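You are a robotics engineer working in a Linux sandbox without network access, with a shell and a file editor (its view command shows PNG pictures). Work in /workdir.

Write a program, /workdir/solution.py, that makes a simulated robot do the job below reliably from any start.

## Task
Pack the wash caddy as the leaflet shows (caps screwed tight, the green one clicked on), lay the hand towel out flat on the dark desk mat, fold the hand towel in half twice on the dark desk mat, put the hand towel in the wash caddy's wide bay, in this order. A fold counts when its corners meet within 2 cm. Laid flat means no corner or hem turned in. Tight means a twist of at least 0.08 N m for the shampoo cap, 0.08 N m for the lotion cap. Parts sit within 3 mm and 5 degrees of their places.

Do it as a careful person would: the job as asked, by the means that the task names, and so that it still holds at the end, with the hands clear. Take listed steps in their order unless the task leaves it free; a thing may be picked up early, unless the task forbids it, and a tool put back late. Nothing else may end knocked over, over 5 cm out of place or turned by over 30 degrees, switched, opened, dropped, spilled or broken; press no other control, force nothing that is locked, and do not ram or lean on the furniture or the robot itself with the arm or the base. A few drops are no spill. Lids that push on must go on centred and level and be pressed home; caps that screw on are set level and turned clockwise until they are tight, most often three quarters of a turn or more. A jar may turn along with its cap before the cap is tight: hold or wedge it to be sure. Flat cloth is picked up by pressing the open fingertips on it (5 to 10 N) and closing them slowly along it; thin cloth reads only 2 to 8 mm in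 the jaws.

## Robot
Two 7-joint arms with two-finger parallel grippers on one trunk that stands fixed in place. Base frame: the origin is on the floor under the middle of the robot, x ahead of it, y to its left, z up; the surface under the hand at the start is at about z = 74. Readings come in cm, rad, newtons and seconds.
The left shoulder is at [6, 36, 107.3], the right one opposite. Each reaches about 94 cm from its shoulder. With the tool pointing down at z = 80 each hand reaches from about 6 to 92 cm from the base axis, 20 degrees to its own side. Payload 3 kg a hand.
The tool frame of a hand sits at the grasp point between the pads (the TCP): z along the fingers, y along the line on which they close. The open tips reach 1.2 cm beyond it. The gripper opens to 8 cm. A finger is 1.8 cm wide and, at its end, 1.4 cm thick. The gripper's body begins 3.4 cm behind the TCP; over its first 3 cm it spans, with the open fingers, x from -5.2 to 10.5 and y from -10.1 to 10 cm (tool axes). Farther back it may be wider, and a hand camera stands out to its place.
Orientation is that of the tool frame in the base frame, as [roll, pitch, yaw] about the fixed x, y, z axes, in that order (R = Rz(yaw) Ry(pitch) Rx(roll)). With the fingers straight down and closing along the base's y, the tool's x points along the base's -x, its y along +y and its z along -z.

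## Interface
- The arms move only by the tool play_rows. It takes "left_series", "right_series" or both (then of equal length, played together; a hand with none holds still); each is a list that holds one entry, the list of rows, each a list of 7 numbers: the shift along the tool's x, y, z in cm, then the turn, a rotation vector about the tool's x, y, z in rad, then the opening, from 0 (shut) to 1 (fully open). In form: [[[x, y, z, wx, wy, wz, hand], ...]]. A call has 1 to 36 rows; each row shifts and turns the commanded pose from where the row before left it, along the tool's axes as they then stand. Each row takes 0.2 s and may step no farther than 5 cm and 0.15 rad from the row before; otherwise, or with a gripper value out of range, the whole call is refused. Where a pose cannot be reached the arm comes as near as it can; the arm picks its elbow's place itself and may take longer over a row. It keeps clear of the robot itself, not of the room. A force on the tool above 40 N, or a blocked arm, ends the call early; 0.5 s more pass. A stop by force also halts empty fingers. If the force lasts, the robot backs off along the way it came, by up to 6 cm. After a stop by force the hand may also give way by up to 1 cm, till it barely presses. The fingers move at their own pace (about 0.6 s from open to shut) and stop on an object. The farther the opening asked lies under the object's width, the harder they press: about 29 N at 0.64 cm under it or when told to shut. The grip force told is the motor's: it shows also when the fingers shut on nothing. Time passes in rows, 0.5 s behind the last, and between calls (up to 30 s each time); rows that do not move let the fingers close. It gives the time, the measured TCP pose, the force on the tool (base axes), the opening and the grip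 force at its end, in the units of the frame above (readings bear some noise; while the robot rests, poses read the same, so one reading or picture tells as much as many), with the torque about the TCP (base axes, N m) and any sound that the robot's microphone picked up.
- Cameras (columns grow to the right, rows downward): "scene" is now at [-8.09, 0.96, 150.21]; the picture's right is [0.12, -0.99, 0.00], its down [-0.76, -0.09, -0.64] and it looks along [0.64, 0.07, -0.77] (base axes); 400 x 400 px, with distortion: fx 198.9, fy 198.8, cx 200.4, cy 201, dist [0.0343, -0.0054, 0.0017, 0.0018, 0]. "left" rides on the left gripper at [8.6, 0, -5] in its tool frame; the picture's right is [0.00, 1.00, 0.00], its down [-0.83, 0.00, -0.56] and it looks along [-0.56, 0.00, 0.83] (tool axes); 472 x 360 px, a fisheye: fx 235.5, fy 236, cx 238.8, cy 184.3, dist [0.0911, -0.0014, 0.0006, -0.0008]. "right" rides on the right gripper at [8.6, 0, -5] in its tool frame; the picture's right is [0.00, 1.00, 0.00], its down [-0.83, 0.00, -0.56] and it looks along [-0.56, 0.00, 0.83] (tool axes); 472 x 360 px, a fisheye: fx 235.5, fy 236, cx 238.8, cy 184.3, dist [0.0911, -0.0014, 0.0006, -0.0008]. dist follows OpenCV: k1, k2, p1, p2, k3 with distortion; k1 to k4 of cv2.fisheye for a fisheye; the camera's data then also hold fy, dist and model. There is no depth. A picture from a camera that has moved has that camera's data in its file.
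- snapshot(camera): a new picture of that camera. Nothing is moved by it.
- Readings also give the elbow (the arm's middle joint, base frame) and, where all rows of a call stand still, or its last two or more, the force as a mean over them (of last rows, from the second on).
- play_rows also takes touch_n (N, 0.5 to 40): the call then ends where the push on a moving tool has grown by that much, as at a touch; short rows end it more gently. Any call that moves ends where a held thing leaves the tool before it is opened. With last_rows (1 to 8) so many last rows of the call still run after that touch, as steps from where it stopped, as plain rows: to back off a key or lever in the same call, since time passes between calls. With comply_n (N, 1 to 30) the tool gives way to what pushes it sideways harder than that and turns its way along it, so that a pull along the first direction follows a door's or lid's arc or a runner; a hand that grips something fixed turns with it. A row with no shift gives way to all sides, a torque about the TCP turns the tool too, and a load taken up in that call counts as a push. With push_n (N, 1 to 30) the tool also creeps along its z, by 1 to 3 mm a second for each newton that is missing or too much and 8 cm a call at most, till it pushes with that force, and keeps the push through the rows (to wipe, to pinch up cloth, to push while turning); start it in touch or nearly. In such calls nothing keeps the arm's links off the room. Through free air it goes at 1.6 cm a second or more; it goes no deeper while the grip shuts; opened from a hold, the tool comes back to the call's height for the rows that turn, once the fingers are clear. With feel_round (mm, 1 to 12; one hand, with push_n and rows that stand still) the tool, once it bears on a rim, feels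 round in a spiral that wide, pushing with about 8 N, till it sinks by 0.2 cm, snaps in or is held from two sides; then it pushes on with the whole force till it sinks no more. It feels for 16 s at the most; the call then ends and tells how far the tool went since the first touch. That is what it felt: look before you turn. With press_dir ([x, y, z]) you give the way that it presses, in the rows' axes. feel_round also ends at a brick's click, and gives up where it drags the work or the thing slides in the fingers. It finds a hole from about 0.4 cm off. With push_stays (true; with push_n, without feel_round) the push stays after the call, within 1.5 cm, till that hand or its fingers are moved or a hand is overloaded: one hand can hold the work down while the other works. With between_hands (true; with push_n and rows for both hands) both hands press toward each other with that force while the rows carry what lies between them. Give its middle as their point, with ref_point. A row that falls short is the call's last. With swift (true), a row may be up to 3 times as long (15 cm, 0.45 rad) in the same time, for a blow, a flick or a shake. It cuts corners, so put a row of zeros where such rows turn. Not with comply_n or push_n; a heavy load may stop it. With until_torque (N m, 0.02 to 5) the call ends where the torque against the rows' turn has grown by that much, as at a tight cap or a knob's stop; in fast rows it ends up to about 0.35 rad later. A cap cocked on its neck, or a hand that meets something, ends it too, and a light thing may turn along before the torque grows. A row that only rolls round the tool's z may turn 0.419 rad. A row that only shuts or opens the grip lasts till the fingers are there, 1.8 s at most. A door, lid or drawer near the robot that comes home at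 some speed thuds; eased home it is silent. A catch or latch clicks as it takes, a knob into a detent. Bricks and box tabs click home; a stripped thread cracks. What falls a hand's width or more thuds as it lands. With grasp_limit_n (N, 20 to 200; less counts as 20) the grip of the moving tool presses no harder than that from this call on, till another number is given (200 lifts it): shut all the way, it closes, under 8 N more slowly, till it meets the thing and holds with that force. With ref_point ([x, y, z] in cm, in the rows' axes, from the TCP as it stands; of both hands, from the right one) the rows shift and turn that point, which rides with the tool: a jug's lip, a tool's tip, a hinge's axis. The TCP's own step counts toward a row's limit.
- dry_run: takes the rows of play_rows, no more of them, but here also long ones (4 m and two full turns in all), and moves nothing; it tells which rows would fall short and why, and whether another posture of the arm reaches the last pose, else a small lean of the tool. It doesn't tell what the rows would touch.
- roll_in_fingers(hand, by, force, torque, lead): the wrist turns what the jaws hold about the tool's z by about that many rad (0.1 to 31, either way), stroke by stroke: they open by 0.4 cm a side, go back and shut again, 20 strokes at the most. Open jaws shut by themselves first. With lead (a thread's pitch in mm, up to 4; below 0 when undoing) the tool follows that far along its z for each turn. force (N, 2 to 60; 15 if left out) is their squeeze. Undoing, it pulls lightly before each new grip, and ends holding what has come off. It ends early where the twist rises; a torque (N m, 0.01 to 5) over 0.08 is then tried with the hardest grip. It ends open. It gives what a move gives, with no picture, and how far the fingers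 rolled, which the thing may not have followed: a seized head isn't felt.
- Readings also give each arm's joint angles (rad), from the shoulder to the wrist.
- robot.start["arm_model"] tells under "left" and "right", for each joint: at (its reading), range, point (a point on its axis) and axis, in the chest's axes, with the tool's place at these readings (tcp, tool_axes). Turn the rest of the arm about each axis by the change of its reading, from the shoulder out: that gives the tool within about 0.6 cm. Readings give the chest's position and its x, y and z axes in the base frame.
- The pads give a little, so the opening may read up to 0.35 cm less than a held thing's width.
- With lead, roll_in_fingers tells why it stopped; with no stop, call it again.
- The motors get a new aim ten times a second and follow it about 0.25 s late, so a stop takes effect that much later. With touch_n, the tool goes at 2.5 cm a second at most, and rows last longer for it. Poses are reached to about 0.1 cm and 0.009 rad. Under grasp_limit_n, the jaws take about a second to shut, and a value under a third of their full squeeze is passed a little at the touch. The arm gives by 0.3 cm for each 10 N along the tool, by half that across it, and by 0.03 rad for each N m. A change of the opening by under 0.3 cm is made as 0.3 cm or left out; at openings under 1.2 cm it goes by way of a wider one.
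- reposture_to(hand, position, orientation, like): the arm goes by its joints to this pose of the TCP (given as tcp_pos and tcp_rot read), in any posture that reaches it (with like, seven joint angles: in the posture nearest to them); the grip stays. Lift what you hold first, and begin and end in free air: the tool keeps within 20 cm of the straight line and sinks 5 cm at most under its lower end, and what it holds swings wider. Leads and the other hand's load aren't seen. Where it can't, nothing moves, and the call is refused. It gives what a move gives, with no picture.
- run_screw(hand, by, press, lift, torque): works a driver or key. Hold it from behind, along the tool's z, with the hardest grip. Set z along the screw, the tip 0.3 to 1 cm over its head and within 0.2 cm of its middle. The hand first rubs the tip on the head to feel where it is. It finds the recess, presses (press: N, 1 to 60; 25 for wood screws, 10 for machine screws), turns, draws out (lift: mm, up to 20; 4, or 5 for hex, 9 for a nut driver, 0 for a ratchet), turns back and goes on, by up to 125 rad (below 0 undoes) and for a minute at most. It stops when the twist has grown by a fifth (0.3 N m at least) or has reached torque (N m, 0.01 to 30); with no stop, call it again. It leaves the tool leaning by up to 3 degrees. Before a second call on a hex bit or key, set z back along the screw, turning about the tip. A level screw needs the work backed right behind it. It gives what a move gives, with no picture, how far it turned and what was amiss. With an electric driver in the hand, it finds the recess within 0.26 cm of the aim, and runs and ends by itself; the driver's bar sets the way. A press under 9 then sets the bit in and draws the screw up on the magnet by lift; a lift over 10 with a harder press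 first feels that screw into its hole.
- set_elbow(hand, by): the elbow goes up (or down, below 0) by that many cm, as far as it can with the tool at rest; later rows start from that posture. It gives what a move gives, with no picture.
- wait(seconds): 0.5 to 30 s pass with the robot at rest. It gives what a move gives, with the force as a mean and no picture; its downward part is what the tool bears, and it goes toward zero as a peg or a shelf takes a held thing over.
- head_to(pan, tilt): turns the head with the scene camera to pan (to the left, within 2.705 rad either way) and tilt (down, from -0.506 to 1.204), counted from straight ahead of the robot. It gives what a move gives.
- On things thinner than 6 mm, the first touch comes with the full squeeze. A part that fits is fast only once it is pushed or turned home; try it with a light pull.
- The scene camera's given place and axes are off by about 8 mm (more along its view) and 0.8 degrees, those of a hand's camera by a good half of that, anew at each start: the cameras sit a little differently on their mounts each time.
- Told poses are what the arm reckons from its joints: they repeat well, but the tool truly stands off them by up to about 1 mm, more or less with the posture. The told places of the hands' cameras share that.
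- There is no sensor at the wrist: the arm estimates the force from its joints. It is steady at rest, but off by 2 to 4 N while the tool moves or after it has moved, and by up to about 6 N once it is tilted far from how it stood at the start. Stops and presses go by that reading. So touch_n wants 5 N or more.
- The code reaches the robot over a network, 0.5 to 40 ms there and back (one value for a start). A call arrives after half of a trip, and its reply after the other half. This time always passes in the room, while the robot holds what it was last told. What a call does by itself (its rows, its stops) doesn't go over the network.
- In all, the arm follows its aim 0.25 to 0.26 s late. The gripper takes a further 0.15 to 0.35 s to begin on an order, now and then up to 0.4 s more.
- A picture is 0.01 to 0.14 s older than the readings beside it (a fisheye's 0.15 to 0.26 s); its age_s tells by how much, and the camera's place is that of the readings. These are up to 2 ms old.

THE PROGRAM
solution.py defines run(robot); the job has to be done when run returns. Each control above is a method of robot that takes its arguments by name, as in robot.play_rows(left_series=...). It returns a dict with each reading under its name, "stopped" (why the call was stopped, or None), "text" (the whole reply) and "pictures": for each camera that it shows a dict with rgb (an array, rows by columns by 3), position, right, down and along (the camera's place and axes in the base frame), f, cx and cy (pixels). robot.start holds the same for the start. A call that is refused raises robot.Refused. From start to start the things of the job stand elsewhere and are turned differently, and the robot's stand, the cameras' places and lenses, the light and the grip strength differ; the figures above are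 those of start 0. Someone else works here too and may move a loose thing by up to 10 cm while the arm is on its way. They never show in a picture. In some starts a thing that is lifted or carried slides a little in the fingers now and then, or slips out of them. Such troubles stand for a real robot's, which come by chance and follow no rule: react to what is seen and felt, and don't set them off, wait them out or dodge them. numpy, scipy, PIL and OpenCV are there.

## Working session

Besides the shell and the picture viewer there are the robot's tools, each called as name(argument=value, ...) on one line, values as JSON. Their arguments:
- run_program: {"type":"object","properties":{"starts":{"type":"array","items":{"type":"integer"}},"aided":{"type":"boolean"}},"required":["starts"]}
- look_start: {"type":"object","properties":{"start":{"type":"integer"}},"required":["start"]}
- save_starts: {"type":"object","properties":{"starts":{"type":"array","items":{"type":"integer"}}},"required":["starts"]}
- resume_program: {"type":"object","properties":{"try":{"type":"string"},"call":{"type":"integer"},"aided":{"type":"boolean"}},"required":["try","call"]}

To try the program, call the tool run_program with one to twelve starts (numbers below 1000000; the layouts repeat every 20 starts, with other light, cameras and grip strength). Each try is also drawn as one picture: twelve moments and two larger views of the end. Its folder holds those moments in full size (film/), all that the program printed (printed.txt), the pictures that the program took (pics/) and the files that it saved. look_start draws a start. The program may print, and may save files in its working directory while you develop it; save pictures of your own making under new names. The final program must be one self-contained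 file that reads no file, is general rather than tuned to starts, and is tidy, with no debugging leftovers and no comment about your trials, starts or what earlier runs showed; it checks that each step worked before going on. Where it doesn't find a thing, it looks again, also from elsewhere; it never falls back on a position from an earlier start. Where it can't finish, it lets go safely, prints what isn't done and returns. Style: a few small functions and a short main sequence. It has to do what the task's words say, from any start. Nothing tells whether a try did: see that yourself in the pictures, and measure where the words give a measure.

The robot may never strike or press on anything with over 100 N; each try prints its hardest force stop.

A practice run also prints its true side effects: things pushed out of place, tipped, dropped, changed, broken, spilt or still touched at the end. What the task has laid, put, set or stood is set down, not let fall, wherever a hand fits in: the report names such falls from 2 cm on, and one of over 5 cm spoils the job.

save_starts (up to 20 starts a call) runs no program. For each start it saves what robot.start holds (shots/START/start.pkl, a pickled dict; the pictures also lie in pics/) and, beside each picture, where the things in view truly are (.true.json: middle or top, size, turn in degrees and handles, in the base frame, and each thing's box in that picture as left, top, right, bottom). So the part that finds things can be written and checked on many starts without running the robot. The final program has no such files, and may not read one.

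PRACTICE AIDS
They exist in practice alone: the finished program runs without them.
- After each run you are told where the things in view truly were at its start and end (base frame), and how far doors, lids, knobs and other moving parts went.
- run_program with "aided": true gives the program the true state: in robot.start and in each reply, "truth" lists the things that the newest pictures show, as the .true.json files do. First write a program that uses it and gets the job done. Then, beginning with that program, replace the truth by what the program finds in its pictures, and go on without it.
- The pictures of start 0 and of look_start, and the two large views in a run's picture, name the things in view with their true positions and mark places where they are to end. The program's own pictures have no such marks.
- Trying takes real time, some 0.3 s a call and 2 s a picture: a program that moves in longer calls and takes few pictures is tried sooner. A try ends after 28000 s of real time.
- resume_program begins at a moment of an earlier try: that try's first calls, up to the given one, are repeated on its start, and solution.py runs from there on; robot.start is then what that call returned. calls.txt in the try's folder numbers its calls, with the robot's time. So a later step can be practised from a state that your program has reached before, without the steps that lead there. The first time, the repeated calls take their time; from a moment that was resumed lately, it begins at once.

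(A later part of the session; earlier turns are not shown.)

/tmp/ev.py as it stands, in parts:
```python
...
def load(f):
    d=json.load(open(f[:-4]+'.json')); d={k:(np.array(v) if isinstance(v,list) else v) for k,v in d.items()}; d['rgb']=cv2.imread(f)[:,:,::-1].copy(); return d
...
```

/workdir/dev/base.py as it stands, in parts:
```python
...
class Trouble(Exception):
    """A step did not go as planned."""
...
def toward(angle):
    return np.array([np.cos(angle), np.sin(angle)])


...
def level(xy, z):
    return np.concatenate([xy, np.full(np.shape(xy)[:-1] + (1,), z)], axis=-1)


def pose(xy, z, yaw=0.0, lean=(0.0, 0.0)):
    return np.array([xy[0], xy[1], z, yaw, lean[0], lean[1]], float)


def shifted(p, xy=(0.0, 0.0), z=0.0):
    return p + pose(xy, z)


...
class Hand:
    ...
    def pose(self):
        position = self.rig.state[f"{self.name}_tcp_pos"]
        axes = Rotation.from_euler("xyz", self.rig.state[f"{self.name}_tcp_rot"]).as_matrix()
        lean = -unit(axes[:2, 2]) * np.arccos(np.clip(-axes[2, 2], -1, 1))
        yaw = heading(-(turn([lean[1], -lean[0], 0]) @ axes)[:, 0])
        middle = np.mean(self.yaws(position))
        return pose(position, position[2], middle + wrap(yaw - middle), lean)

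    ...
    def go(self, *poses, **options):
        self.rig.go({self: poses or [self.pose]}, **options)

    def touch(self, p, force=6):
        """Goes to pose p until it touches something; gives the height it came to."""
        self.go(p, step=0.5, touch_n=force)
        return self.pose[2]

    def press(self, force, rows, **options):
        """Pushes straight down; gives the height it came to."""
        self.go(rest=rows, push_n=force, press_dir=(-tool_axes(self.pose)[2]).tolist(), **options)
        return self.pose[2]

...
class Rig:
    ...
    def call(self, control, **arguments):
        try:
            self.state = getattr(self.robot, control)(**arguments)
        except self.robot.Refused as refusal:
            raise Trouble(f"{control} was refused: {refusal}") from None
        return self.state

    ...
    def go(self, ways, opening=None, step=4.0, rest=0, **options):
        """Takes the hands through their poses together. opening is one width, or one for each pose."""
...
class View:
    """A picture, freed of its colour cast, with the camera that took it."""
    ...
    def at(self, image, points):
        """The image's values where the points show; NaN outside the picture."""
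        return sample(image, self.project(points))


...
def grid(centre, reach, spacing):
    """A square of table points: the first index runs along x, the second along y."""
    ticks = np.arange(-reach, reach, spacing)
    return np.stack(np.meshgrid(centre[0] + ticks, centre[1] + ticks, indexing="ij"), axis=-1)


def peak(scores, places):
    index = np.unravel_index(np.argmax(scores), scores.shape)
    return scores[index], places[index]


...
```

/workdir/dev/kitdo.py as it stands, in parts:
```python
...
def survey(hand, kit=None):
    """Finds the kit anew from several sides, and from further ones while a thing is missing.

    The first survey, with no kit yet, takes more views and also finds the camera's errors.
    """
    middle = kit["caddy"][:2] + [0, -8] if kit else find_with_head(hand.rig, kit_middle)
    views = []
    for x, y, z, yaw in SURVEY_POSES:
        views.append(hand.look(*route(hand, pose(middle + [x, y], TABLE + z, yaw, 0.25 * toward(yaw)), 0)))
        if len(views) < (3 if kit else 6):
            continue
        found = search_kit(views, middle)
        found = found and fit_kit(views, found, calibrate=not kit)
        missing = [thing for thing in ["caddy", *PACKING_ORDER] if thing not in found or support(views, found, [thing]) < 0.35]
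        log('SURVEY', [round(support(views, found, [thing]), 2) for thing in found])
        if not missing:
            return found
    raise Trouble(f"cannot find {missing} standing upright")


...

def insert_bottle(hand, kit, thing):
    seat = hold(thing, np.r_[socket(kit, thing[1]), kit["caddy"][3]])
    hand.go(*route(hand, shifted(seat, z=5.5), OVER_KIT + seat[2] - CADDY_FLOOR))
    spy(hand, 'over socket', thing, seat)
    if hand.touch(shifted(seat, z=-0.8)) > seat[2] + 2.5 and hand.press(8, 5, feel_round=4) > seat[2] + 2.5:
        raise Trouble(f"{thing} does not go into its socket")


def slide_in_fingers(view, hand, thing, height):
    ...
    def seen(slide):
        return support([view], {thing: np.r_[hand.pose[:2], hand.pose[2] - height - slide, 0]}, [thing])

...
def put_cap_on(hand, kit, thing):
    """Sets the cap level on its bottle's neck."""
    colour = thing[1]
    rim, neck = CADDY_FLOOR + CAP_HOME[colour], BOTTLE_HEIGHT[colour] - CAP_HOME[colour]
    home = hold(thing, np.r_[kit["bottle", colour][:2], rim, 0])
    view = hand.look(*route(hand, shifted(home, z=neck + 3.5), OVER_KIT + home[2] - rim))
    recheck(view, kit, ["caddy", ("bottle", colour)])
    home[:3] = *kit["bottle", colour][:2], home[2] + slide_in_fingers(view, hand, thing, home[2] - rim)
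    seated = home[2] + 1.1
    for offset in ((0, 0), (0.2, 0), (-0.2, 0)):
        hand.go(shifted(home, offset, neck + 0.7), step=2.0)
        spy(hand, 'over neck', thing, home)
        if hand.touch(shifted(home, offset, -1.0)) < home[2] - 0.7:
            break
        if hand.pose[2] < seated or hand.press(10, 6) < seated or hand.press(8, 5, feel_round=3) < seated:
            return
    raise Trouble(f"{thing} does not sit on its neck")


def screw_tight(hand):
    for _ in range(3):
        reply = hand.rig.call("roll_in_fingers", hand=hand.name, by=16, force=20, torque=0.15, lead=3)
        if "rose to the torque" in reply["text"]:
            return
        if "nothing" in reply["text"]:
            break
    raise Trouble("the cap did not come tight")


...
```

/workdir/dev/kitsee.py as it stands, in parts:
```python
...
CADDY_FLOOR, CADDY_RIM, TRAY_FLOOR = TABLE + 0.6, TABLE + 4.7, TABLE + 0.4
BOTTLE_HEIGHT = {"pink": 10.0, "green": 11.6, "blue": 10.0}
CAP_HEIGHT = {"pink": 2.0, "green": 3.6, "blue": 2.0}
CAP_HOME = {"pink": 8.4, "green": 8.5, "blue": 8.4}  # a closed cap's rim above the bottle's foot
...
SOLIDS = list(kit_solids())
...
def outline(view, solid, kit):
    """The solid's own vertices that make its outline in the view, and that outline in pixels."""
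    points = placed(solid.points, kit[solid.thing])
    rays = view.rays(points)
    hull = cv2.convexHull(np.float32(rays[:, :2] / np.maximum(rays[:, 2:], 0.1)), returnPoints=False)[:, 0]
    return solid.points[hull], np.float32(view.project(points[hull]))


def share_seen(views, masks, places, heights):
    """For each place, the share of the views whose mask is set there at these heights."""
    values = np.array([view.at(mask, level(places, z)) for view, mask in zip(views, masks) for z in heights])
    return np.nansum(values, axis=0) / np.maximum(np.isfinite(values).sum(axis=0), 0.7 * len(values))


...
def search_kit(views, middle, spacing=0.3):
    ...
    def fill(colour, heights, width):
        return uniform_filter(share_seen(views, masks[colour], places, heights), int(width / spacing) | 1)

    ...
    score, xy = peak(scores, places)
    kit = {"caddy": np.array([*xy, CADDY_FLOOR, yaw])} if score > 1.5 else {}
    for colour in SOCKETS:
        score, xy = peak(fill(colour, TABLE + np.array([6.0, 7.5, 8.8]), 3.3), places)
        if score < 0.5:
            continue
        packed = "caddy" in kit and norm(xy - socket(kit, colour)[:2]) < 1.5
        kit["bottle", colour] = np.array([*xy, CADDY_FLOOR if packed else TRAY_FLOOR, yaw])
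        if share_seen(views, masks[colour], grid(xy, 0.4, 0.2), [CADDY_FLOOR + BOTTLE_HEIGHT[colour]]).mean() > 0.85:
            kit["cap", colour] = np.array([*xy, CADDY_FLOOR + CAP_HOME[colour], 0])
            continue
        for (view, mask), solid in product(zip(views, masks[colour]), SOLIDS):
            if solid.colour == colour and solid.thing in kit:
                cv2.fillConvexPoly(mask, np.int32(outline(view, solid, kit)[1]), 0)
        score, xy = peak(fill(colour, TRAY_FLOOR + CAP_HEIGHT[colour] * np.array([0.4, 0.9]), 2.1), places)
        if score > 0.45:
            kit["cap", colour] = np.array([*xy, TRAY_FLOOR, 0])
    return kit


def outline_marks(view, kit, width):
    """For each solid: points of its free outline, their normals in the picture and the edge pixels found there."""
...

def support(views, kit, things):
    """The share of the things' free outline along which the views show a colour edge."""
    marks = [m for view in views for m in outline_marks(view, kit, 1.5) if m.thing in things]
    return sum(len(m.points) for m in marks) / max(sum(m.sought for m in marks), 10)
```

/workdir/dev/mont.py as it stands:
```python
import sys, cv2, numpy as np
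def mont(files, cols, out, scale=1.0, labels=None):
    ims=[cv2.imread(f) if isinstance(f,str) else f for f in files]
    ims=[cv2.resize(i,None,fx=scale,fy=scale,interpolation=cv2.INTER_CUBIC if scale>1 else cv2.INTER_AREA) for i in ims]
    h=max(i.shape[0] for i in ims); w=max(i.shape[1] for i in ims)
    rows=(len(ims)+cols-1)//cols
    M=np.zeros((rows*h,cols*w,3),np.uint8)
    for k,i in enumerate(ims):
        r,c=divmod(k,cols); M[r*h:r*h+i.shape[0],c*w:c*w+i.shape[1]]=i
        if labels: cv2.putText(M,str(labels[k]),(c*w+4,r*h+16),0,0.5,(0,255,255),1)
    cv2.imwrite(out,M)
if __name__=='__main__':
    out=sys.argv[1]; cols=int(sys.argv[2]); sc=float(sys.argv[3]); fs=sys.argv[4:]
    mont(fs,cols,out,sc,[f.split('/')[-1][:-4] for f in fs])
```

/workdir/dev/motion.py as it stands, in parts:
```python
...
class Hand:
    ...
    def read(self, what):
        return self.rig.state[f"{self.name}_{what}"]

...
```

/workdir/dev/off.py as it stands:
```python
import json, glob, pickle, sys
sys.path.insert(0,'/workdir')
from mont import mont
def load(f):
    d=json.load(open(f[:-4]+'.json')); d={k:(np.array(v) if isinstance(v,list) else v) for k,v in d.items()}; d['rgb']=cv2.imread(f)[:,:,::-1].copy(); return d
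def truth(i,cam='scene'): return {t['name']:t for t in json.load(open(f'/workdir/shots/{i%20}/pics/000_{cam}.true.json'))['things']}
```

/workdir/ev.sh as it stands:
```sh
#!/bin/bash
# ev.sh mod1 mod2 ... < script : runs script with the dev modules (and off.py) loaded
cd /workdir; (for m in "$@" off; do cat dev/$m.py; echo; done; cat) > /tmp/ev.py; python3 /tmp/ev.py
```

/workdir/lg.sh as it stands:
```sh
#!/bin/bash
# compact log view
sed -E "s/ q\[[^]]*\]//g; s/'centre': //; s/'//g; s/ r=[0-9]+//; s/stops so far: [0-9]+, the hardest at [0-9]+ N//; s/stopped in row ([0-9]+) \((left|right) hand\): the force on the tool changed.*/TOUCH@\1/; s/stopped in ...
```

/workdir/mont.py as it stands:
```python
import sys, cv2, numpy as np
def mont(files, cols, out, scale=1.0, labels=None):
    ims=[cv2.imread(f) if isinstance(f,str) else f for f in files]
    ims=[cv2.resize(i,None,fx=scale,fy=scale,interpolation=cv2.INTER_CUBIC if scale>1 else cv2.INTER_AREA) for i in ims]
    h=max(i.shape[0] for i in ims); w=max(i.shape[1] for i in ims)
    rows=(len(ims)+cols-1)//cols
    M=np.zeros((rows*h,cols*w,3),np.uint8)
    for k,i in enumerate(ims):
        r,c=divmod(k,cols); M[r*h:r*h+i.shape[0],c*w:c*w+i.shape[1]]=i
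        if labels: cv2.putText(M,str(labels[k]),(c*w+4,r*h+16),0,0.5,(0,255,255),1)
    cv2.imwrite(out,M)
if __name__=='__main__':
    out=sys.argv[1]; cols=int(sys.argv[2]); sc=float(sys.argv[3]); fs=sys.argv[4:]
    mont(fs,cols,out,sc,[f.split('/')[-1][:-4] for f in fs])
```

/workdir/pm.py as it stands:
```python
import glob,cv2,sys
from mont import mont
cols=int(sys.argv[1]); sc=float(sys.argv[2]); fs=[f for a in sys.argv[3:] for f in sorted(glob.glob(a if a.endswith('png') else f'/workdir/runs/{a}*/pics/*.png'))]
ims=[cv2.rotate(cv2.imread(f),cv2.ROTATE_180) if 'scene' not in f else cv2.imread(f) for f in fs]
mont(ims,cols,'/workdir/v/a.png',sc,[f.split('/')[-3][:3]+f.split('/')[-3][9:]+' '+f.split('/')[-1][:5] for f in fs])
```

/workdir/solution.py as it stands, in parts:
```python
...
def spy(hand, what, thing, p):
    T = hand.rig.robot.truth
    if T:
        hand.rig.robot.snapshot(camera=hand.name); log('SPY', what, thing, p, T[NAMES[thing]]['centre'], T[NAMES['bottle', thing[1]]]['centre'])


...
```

```bash
cd /workdir; for s in 21 23 26 29 33 47; do echo == $s; ./lg.sh runs/015_start$s/log.txt | grep -E "SPY over neck|TROUB|feel|push_n|roll|SLIDE" | sed -E 's/,press_dir[^}]*//; s/roll_in_fingers \{[^}]*\}/ROLL/; s/the twist at the wrist.*/TIGHT/; s/stopped in row.*//; s/^(SLIDE [^ ]*).*/\1/; s/SPY over neck/N/' | cut -c1-150; done; grep -h SURVEY runs/015_start*/log.txt | python3 -c "
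import sys,numpy as np
print([min(eval(l[7:])) for l in sys.stdin])"; grep -h -A2 SLIDE runs/015_start33/log.txt | cut -c1-200 | grep SLIDE
```

```text
== 21
SLIDE -0.03
N (cap,pink) [66.54,-31.93,84.68,0.0,0.0,0.0] [66.6,-32.0,86.3] [66.7,-31.9,79.6]
 #76 t=197.4 ROLL r:p[66.73,-31.93,84.75] F[1.5,0.1,-1.5] g4.42 fingers rolled: 12.776 strokes: 7 stopped: TIGHT
SLIDE 0.07
N (cap,blue) [58.3,-32.0,84.78,0.0,0.0,0.0] [58.4,-32.1,86.3] [58.4,-32.0,79.6]
 #96 t=233.0 {push_n: 10} r:p[58.38,-31.97,85.35] F[-1.2,2.7,10.8] g2.82
 #97 t=294.4 ROLL r:p[58.55,-31.87,85.11] F[1.5,2.6,-1.3] g4.45 fingers rolled: 12.758 strokes: 7 stopped: TIGHT
SLIDE 0.02
N (cap,green) [50.18,-32.0,85.52,0.0,0.25,0.0] [50.3,-32.0,88.7] [50.3,-32.0,80.4]
 #117 t=329.1 {push_n: 25} r:p[50.3,-31.96,85.45] F[-5.4,3.1,24.5] g2.85
== 23
 #57 t=106.5 {push_n: 8} r:p[53.15,-37.05,81.6] F[-0.8,0.3,3.0] g3.58 the right tool went since the first touch: [-0.25,-0.23,0.02] 
SLIDE 0.02
N (cap,pink) [61.27,-36.93,84.72,0.0,0.0,0.0] [61.3,-36.8,86.4] [61.5,-36.9,79.6]
 #77 t=143.0 {push_n: 10} r:p[61.46,-36.99,85.34] F[0.1,0.5,10.4] g2.85
 #78 t=201.6 ROLL r:p[61.51,-37.1,85.18] F[-0.7,1.7,1.1] g4.45 fingers rolled: 12.95 strokes: 7 stopped: TIGHT
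SLIDE 0.02
N (cap,blue) [53.18,-36.99,84.72,0.0,0.0,0.0] [53.3,-37.0,86.3] [53.4,-37.0,79.6]
 #98 t=295.7 ROLL r:p[53.26,-37.11,84.95] F[-1.5,-0.1,-0.1] g4.45 fingers rolled: 12.95 strokes: 7 stopped: TIGHT
SLIDE -0.13
N (cap,green) [44.94,-36.98,85.38,0.0,0.25,0.0] [45.2,-36.9,88.7] [45.1,-37.0,80.4]
 #118 t=329.9 {push_n: 25} r:p[45.13,-36.95,85.12] F[-5.9,-0.5,25.7] g2.88
== 26
TROUBLE the grip missed (cap,pink)
SLIDE 0.1
N (cap,pink) [51.52,-36.94,84.8,0.0,0.0,0.0] [51.6,-37.0,86.3] [51.7,-36.9,79.6]
 #89 t=163.6 {push_n: 10} r:p[51.58,-36.97,85.43] F[-2.1,1.4,10.2] g2.83
 #90 t=222.6 ROLL r:p[51.62,-36.87,85.15] F[0.5,0.7,-1.5] g4.45 fingers rolled: 12.689 strokes: 7 stopped: TIGHT
SLIDE -0.05
N (cap,blue) [43.32,-36.91,84.65,0.0,0.0,0.0] [43.4,-36.9,86.4] [43.5,-36.9,79.6]
 #118 t=333.9 ROLL r:p[43.44,-36.83,84.65] F[-0.4,2.3,-2.3] g4.41 fingers rolled: 12.689 strokes: 7 stopped: TIGHT
SLIDE -0.05
N (cap,green) [35.08,-36.83,85.45,0.0,0.25,0.0] [35.1,-36.8,88.7] [35.2,-36.8,80.4]
 #146 t=388.9 {push_n: 25} r:p[35.34,-36.91,85.37] F[-4.7,1.6,26.5] g2.87
== 29
SLIDE -0.0
N (cap,pink) [51.48,-21.73,84.7,0.0,0.0,0.0] [51.5,-21.8,86.4] [51.7,-21.8,79.6]
 #76 t=136.8 {push_n: 10} r:p[51.56,-21.7,85.3] F[0.3,-1.7,11.6] g2.83
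 #77 t=197.2 ROLL r:p[51.59,-21.91,85.05] F[2.5,1.4,-0.3] g4.39 fingers rolled: 12.531 strokes: 7 stopped: TIGHT
SLIDE -0.05
N (cap,blue) [43.4,-21.75,84.65,0.0,0.0,0.0] [43.4,-21.8,86.3] [43.5,-21.8,79.6]
 #97 t=232.9 {push_n: 10} r:p[43.41,-21.76,85.3] F[-2.3,-1.0,8.8] g2.83
 #98 t=292.9 ROLL r:p[43.48,-21.82,85.07] F[-0.4,-1.6,0.9] g4.39 fingers rolled: 12.619 strokes: 6 stopped: TIGHT
SLIDE -0.13
N (cap,green) [35.22,-21.68,85.38,0.0,0.25,0.0] [35.4,-21.7,88.7] [35.3,-21.8,80.4]
 #118 t=325.4 {push_n: 10} r:p[35.26,-21.68,85.47] F[-1.5,-0.8,8.5] g2.83
 #119 t=328.5 {push_n: 25} r:p[35.32,-21.71,85.33] F[-5.9,-3.2,26.6] g2.83 heard: snap
== 33
SLIDE -0.03
N (cap,pink) [51.68,-26.66,84.68,0.0,0.0,0.0] [51.7,-26.6,86.2] [51.6,-26.7,79.6]
 #76 t=139.1 {push_n: 10} r:p[51.67,-26.64,85.64] F[0.4,-0.7,1.0] g2.83
 #77 t=208.6 ROLL r:p[51.7,-26.76,85.03] F[-0.1,-0.6,0.0] g4.41 fingers rolled: 14.329 strokes: 8 stopped: TIGHT
SLIDE -0.1
N (cap,blue) [43.62,-26.73,84.6,0.0,0.0,0.0] [43.7,-26.7,86.2] [43.5,-26.8,79.6]
 #105 t=263.2 {push_n: 10} r:p[43.72,-26.75,85.34] F[-1.7,-1.9,9.6] g2.83
 #106 t=323.4 ROLL r:p[43.45,-26.73,85.1] F[0.6,-1.8,-1.5] g4.45 fingers rolled: 12.811 strokes: 6 stopped: TIGHT
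SLIDE -0.0
N (cap,green) [35.23,-26.68,85.5,0.0,0.25,0.0] [35.1,-26.6,88.8] [35.1,-26.7,80.4]
 #134 t=377.4 {push_n: 10} r:p[35.25,-26.67,85.47] F[-0.4,-2.8,9.0] g2.86 heard: snap
 #135 t=380.5 {push_n: 25} r:p[35.37,-26.67,85.45] F[-3.9,-3.5,25.1] g2.86
== 47
SLIDE -0.0
N (cap,pink) [56.42,-36.77,84.7,0.0,0.0,0.0] [56.5,-36.8,86.4] [56.6,-36.9,79.6]
 #76 t=195.9 ROLL r:p[56.65,-36.75,84.85] F[-0.1,0.6,-0.1] g4.39 fingers rolled: 12.497 strokes: 7 stopped: TIGHT
SLIDE -0.03
N (cap,blue) [48.33,-36.85,84.68,0.0,0.0,0.0] [48.3,-36.8,86.4] [48.5,-36.9,79.6]
 #98 t=234.2 {push_n: 10} r:p[48.42,-36.79,85.22] F[-1.2,2.0,9.7] g2.82
 #99 t=295.0 ROLL r:p[48.36,-36.79,84.92] F[-0.5,1.4,-1.9] g4.45 fingers rolled: 12.584 strokes: 7 stopped: TIGHT
SLIDE -0.0
N (cap,green) [40.08,-36.76,85.5,0.0,0.25,0.0] [40.2,-36.8,88.8] [40.3,-36.8,80.4]
 #119 t=329.9 {push_n: 25} r:p[40.26,-36.73,85.46] F[-7.4,3.9,24.2] g2.86
[np.float64(0.82), np.float64(0.81), np.float64(0.81), np.float64(0.79), np.float64(0.77), np.float64(0.71), np.float64(0.74), np.float64(0.87), np.float64(0.8), np.float64(0.79), np.float64(0.82), np.float64(0.68), np.float64(0.65), np.float64(0.71), np.float64(0.79), np.float64(0.88), np.float64(0.85), np.float64(0.85), np.float64(0.85), np.float64(0.85), np.float64(0.7), np.float64(0.7), np.float64(0.68), np.float64(0.71), np.float64(0.75), np.float64(0.7), np.float64(0.68), np.float64(0.63), np.float64(0.66), np.float64(0.72), np.float64(0.7), np.float64(0.66), np.float64(0.62), np.float64(0.66), np.float64(0.71), np.float64(0.88), np.float64(0.8), np.float64(0.8), np.float64(0.8), np.float64(0.59), np.float64(0.61), np.float64(0.6), np.float64(0.83), np.float64(0.74), np.float64(0.77), np.float64(0.77), np.float64(0.76), np.float64(0.78), np.float64(0.73), np.float64(0.74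), np.float64(0.7), np.float64(0.74), np.float64(0.78), np.float64(0.72), np.float64(0.63), np.float64(0.69), np.float64(0.73), np.float64(0.79), np.float64(0.73), np.float64(0.66), np.float64(0.7), np.float64(0.81), np.float64(0.8), np.float64(0.8), np.float64(0.84), np.float64(0.68), np.float64(0.74), np.float64(0.72), np.float64(0.71)]
SLIDE -0.03 [0.0, 0.0, 0.0, 0.0, 0.2, 0.3, 0.3, 0.1, 0.1, 0.0, 0.0, 0.0, 0.0, 0.0, 0.0, 0.0, 0.0, 0.0, 0.0, 0.0, 0.0, 0.0, 0.0, 0.0, 0.0, 0.1, 0.1, 0.1, 0.1, 0.0, 0.1, 0.0]
SLIDE -0.1 [0.0, 0.1, 0.3, 0.3, 0.4, 0.2, 0.1, 0.1, 0.1, 0.0, 0.0, 0.0, 0.1, 0.1, 0.0, 0.0, 0.0, 0.0, 0.0, 0.0, 0.0, 0.0, 0.0, 0.0, 0.0, 0.0, 0.0, 0.1, 0.0, 0.0, 0.0, 0.0]
SLIDE -0.0 [0.0, 0.0, 0.1, 0.1, 0.1, 0.2, 0.2, 0.2, 0.1, 0.1, 0.1, 0.0, 0.0, 0.1, 0.0, 0.0, 0.1, 0.0, 0.0, 0.0, 0.0, 0.0, 0.0, 0.0, 0.0, 0.0, 0.0, 0.0, 0.0, 0.0, 0.0, 0.0]
```

```bash
cd /workdir
for s in 33 26; do grep -E "SURVEY|KIT" runs/015_start$s/log.txt | sed 's/np.float64//g' | cut -c1-90; done; grep -c "heard: snap" runs/015_start*/log.txt; ./lg.sh runs/015_start23/log.txt | sed -n '/#53 /,/#58 /p' | cut -c1-150; python3 pm.py 4 0.8 $(ls runs/015_start33/pics/*right.png | sed -n '27,34p')
```

```text
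SURVEY [(0.93), (0.96), (0.83), (0.88), (0.97), (0.91), (1.0)]
KIT {'caddy': [0.12, -0.0, 74.61, 0.0], 'bp': [0.13, 0.06, 74.38, -0.0], 'cp': [0.1, 0.02,
SURVEY [(1.0), (0.74), (1.0), (1.0), (0.97), (0.92), (1.0)]
KIT {'caddy': [0.1, 0.01, 74.6, 0.0], 'bp': [0.09, 0.03, 74.6, 0.02], 'cp': [0.11, 0.01, 7
SURVEY [(0.99), (0.77), (1.0), (1.0), (0.96), (0.93), (1.0)]
KIT {'caddy': [0.11, -0.01, 74.6, 0.0], 'bp': [0.09, 0.02, 74.6, 0.02], 'cp': [0.11, 0.04,
SURVEY [(0.93), (0.77), (1.0), (0.9), (0.99), (0.9), (1.0)]
KIT {'caddy': [0.11, 0.02, 74.6, 0.0], 'bp': [0.11, 0.03, 74.6, 0.02], 'cp': [0.12, 0.05, 
SURVEY [(0.94), (0.76), (1.0), (0.99), (0.86), (1.0)]
SURVEY [(0.92), (0.81), (0.92), (0.78), (0.94), (1.0)]
SURVEY [(0.88), (0.73), (0.96), (0.74), (0.74), (1.0)]
SURVEY [(0.84), (0.76), (0.86), (0.79), (0.74), (1.0)]
SURVEY [(0.85), (0.8), (0.7), (0.86), (0.82), (0.79), (1.0)]
KIT {'caddy': [0.07, 0.0, 74.6, 0.0], 'bp': [0.06, 0.03, 74.59, -0.01], 'cp': [0.11, 0.03,
SURVEY [(0.96), (0.74), (1.0), (1.0), (0.92), (1.0)]
SURVEY [(0.93), (0.78), (0.97), (0.79), (0.94), (1.0)]
SURVEY [(0.88), (0.72), (0.96), (0.76), (0.77), (0.89)]
SURVEY [(0.85), (0.73), (0.81), (0.82), (0.63), (0.93)]
SURVEY [(0.85), (0.8), (0.74), (0.86), (0.83), (0.69), (0.93)]
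KIT {'caddy': [0.02, -0.02, 74.6, -0.01], 'bp': [0.03, 0.07, 74.59, -0.02], 'cp': [0.08, 0
SURVEY [(0.96), (0.73), (0.94), (0.99), (1.0), (1.0)]
SURVEY [(0.91), (0.79), (0.88), (1.0), (1.0), (1.0)]
SURVEY [(0.86), (0.73), (1.0), (0.99), (0.78), (0.9)]
SURVEY [(0.83), (0.76), (0.72), (0.66), (0.91)]
SURVEY [(0.84), (0.81), (0.72), (0.78), (0.8), (0.7), (0.92)]
KIT {'caddy': [0.03, -0.01, 74.6, -0.01], 'bp': [0.03, 0.06, 74.59, -0.01], 'cp': [0.07, 0
SURVEY [(0.92), (0.96), (0.97), (0.91), (0.96), (0.88), (1.0)]
KIT {'caddy': [-0.09, -0.09, 74.6, -0.0], 'bp': [-0.14, -0.02, 74.39, -0.0], 'cp': [-0.18,
SURVEY [(0.99), (0.85), (1.0), (0.95), (0.94), (0.9), (1.0)]
KIT {'caddy': [-0.09, -0.11, 74.6, -0.0], 'bp': [-0.15, -0.07, 74.59, -0.01], 'cp': [-0.17
SURVEY [(0.99), (0.85), (1.0), (0.94), (0.96), (0.94), (1.0)]
KIT {'caddy': [-0.1, -0.12, 74.6, -0.0], 'bp': [-0.15, -0.08, 74.6, -0.01], 'cp': [-0.18, 
SURVEY [(0.9), (0.85), (1.0), (0.91), (0.97), (0.9), (1.0)]
KIT {'caddy': [-0.1, -0.11, 74.6, -0.0], 'bp': [-0.14, -0.07, 74.59, -0.0], 'cp': [-0.17, 
SURVEY [(0.95), (0.85), (1.0), (0.9), (0.94), (0.87), (1.0)]
KIT {'caddy': [-0.11, -0.12, 74.6, -0.0], 'bp': [-0.17, -0.09, 74.59, -0.01], 'cp': [-0.16
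SURVEY [(0.93), (0.7), (0.92), (0.95), (0.83), (1.0)]
SURVEY [(0.92), (0.74), (0.88), (0.7), (0.89), (1.0)]
SURVEY [(0.87), (0.68), (0.87), (0.73), (0.75), (1.0)]
SURVEY [(0.87), (0.71), (0.8), (0.81), (0.75), (1.0)]
SURVEY [(0.88), (0.77), (0.75), (0.81), (0.83), (0.79), (1.0)]
KIT {'caddy': [-0.19, -0.09, 74.6, -0.01], 'bp': [-0.13, -0.09, 74.59, -0.02], 'cp': [-0.0
SURVEY [(0.97), (0.7), (0.94), (0.98), (0.89), (1.0)]
SURVEY [(0.94), (0.68), (0.91), (0.73), (0.95), (1.0)]
SURVEY [(0.89), (0.63), (0.87), (0.75), (0.75), (0.9)]
SURVEY [(0.86), (0.66), (0.78), (0.79), (0.75), (0.92)]
SURVEY [(0.88), (0.72), (0.74), (0.8), (0.82), (0.79), (0.93)]
KIT {'caddy': [-0.18, -0.07, 74.6, -0.01], 'bp': [-0.14, -0.06, 74.59, -0.01], 'cp': [-0.0
SURVEY [(0.99), (0.7), (0.94), (0.95), (0.91), (1.0)]
SURVEY [(0.95), (0.66), (0.92), (1.0), (0.95), (1.0)]
SURVEY [(0.89), (0.62), (0.86), (0.99), (0.73), (0.94)]
SURVEY [(0.87), (0.66), (0.69), (0.72), (0.95)]
SURVEY [(0.89), (0.71), (0.72), (0.78), (0.82), (0.74), (0.96)]
KIT {'caddy': [-0.18, -0.07, 74.6, -0.01], 'bp': [-0.13, -0.07, 74.59, -0.0], 'cp': [-0.06
runs/015_start21/log.txt:1
runs/015_start23/log.txt:1
runs/015_start26/log.txt:1
runs/015_start29/log.txt:1
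runs/015_start33/log.txt:1
runs/015_start47/log.txt:1
 #53 t=94.9 r:p[61.77,-47.81,82.87] F[-0.7,1.0,-1.0] g3.58
 #54 t=97.4 r:p[53.39,-36.76,87.1] F[-1.1,0.0,0.0] g3.58
 #55 snap right
SPY over socket (bottle,blue) [53.39,-36.8,81.6,-0.0,0.25,-0.0] [53.6,-36.7,85.1] [53.6,-36.7,85.1]
 #56 t=99.0 {touch_n: 6} r:p[53.35,-36.8,85.2] F[-0.9,-0.9,0.5] g3.58 TOUCH@6
 #57 t=106.5 {push_n: 8,press_dir: [-0.25,-0.0,0.97],feel_round: 4} r:p[53.15,-37.05,81.6] F[-0.8,0.3,3.0] g3.58 the right tool went since the first t
 #58 t=108.0 r:p[53.15,-37.05,81.6] F[-0.7,0.3,2.1] g5.47
```

View /workdir/v/a.png

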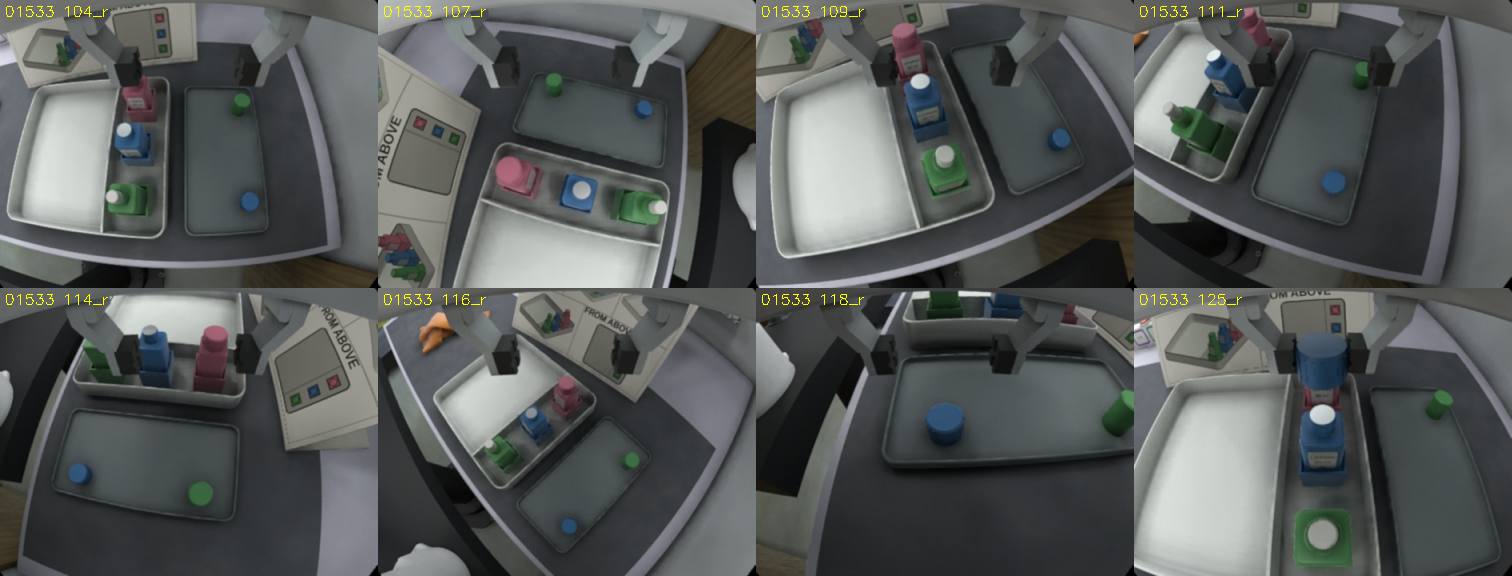

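```bash
cd /workdir; python3 - <<'P'
s=open('dev/kitsee.py').read()
i=s.index('        if share_seen(views, masks[colour], grid(xy'); j=s.index('    return kit\n',i)
s=s[:i]+'''        capped = share_seen(views, masks[colour], grid(xy, 0.4, 0.2), [CADDY_FLOOR + BOTTLE_HEIGHT[colour]]).mean()
        for (view, mask), solid in product(zip(views, masks[colour]), SOLIDS):
            if solid.colour == colour and solid.thing in kit:
                cv2.fillConvexPoly(mask, np.int32(outline(view, solid, kit)[1]), 0)
        loose, spot = peak(fill(colour, TRAY_FLOOR + CAP_HEIGHT[colour] * np.array([0.4, 0.9]), 2.1), places)
        if max(capped, loose) > 0.45:
            kit["cap", colour] = np.r_[spot, TRAY_FLOOR, 0] if loose > capped else np.r_[xy, CADDY_FLOOR + CAP_HOME[colour], 0]
'''+s[j:]
s=s.replace("def support(views, kit, things):","def support(views, kit, things, width=1.5):").replace("outline_marks(view, kit, 1.5) if m.thing","outline_marks(view, kit, width) if m.thing")
open('dev/kitsee.py','w').write(s)
s=open('dev/kitdo.py').read()
s=s.replace("yaw, 0.25 * toward(yaw)), 0)))","yaw, 0.25 * toward(yaw)), 0), opening=8))")
s=s.replace("0]}, [thing])","0]}, [thing], 5)")
s=s.replace('''def insert_bottle(''','''def ease_in(hand, goal, below):
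    """Lowers what the hand holds toward the goal and coaxes it past a rim; tells whether the hand came below that height."""
    return hand.touch(goal) < below or hand.press(10, 6) < below or hand.press(8, 5, feel_round=3) < below


def insert_bottle(''')
s=s.replace('''    if hand.touch(shifted(seat, z=-0.8)) > seat[2] + 2.5 and hand.press(8, 5, feel_round=4) > seat[2] + 2.5:
        raise Trouble(f"{thing} does not go into its socket")
''','''    if not ease_in(hand, shifted(seat, z=-0.8), seat[2] + 2.5):
        raise Trouble(f"{thing} does not go into its socket")
    if hand.pose[2] > seat[2] + 0.3:
        hand.press(10, 8)
''')
i=s.index('    seated = home[2] + 1.1'); j=s.index('def screw_tight')
s=s[:i]+'''    for offset in ((0, 0), (0.2, 0), (-0.2, 0)):
        hand.go(shifted(home, offset, neck + 0.7), step=2.0)
        spy(hand, 'over neck', thing, home)
        if ease_in(hand, shifted(home, offset, -1.0), home[2] + 1.1):
            break
    if not -0.7 < hand.pose[2] - home[2] < 1.1:
        raise Trouble(f"{thing} does not sit on its neck")


'''+s[j:]
open('dev/kitdo.py','w').write(s)
P
cat > /tmp/t5.py <<'P'
fs=[f for s in (4,8,10,11,12,17,18) for f in sorted(glob.glob(f'runs/004_start{s}/pics/*left.png'))[1:] if load(f)['position'][2]>108 and load(f)['along'][2]<-0.9]
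ims=[];names=[]
for f in fs:
    p=load(f); v=View(p); c=p['position'][:2]+[4,0]
    g=grid(c,34,0.25); im=np.stack([np.nan_to_num(v.at(v.rgb[...,k],level(g,74.4))) for k in (2,1,0)],-1)
    ims.append(np.uint8(np.clip(im[::-1,::-1],0,255))); names.append(f[14:-14].replace('/pics','')+f[-13:-9])
print(len(fs)); mont(ims,6,'/workdir/v/a.png',1.0,names)
P
./ev.sh base < /tmp/t5.py
```

```text
38
```

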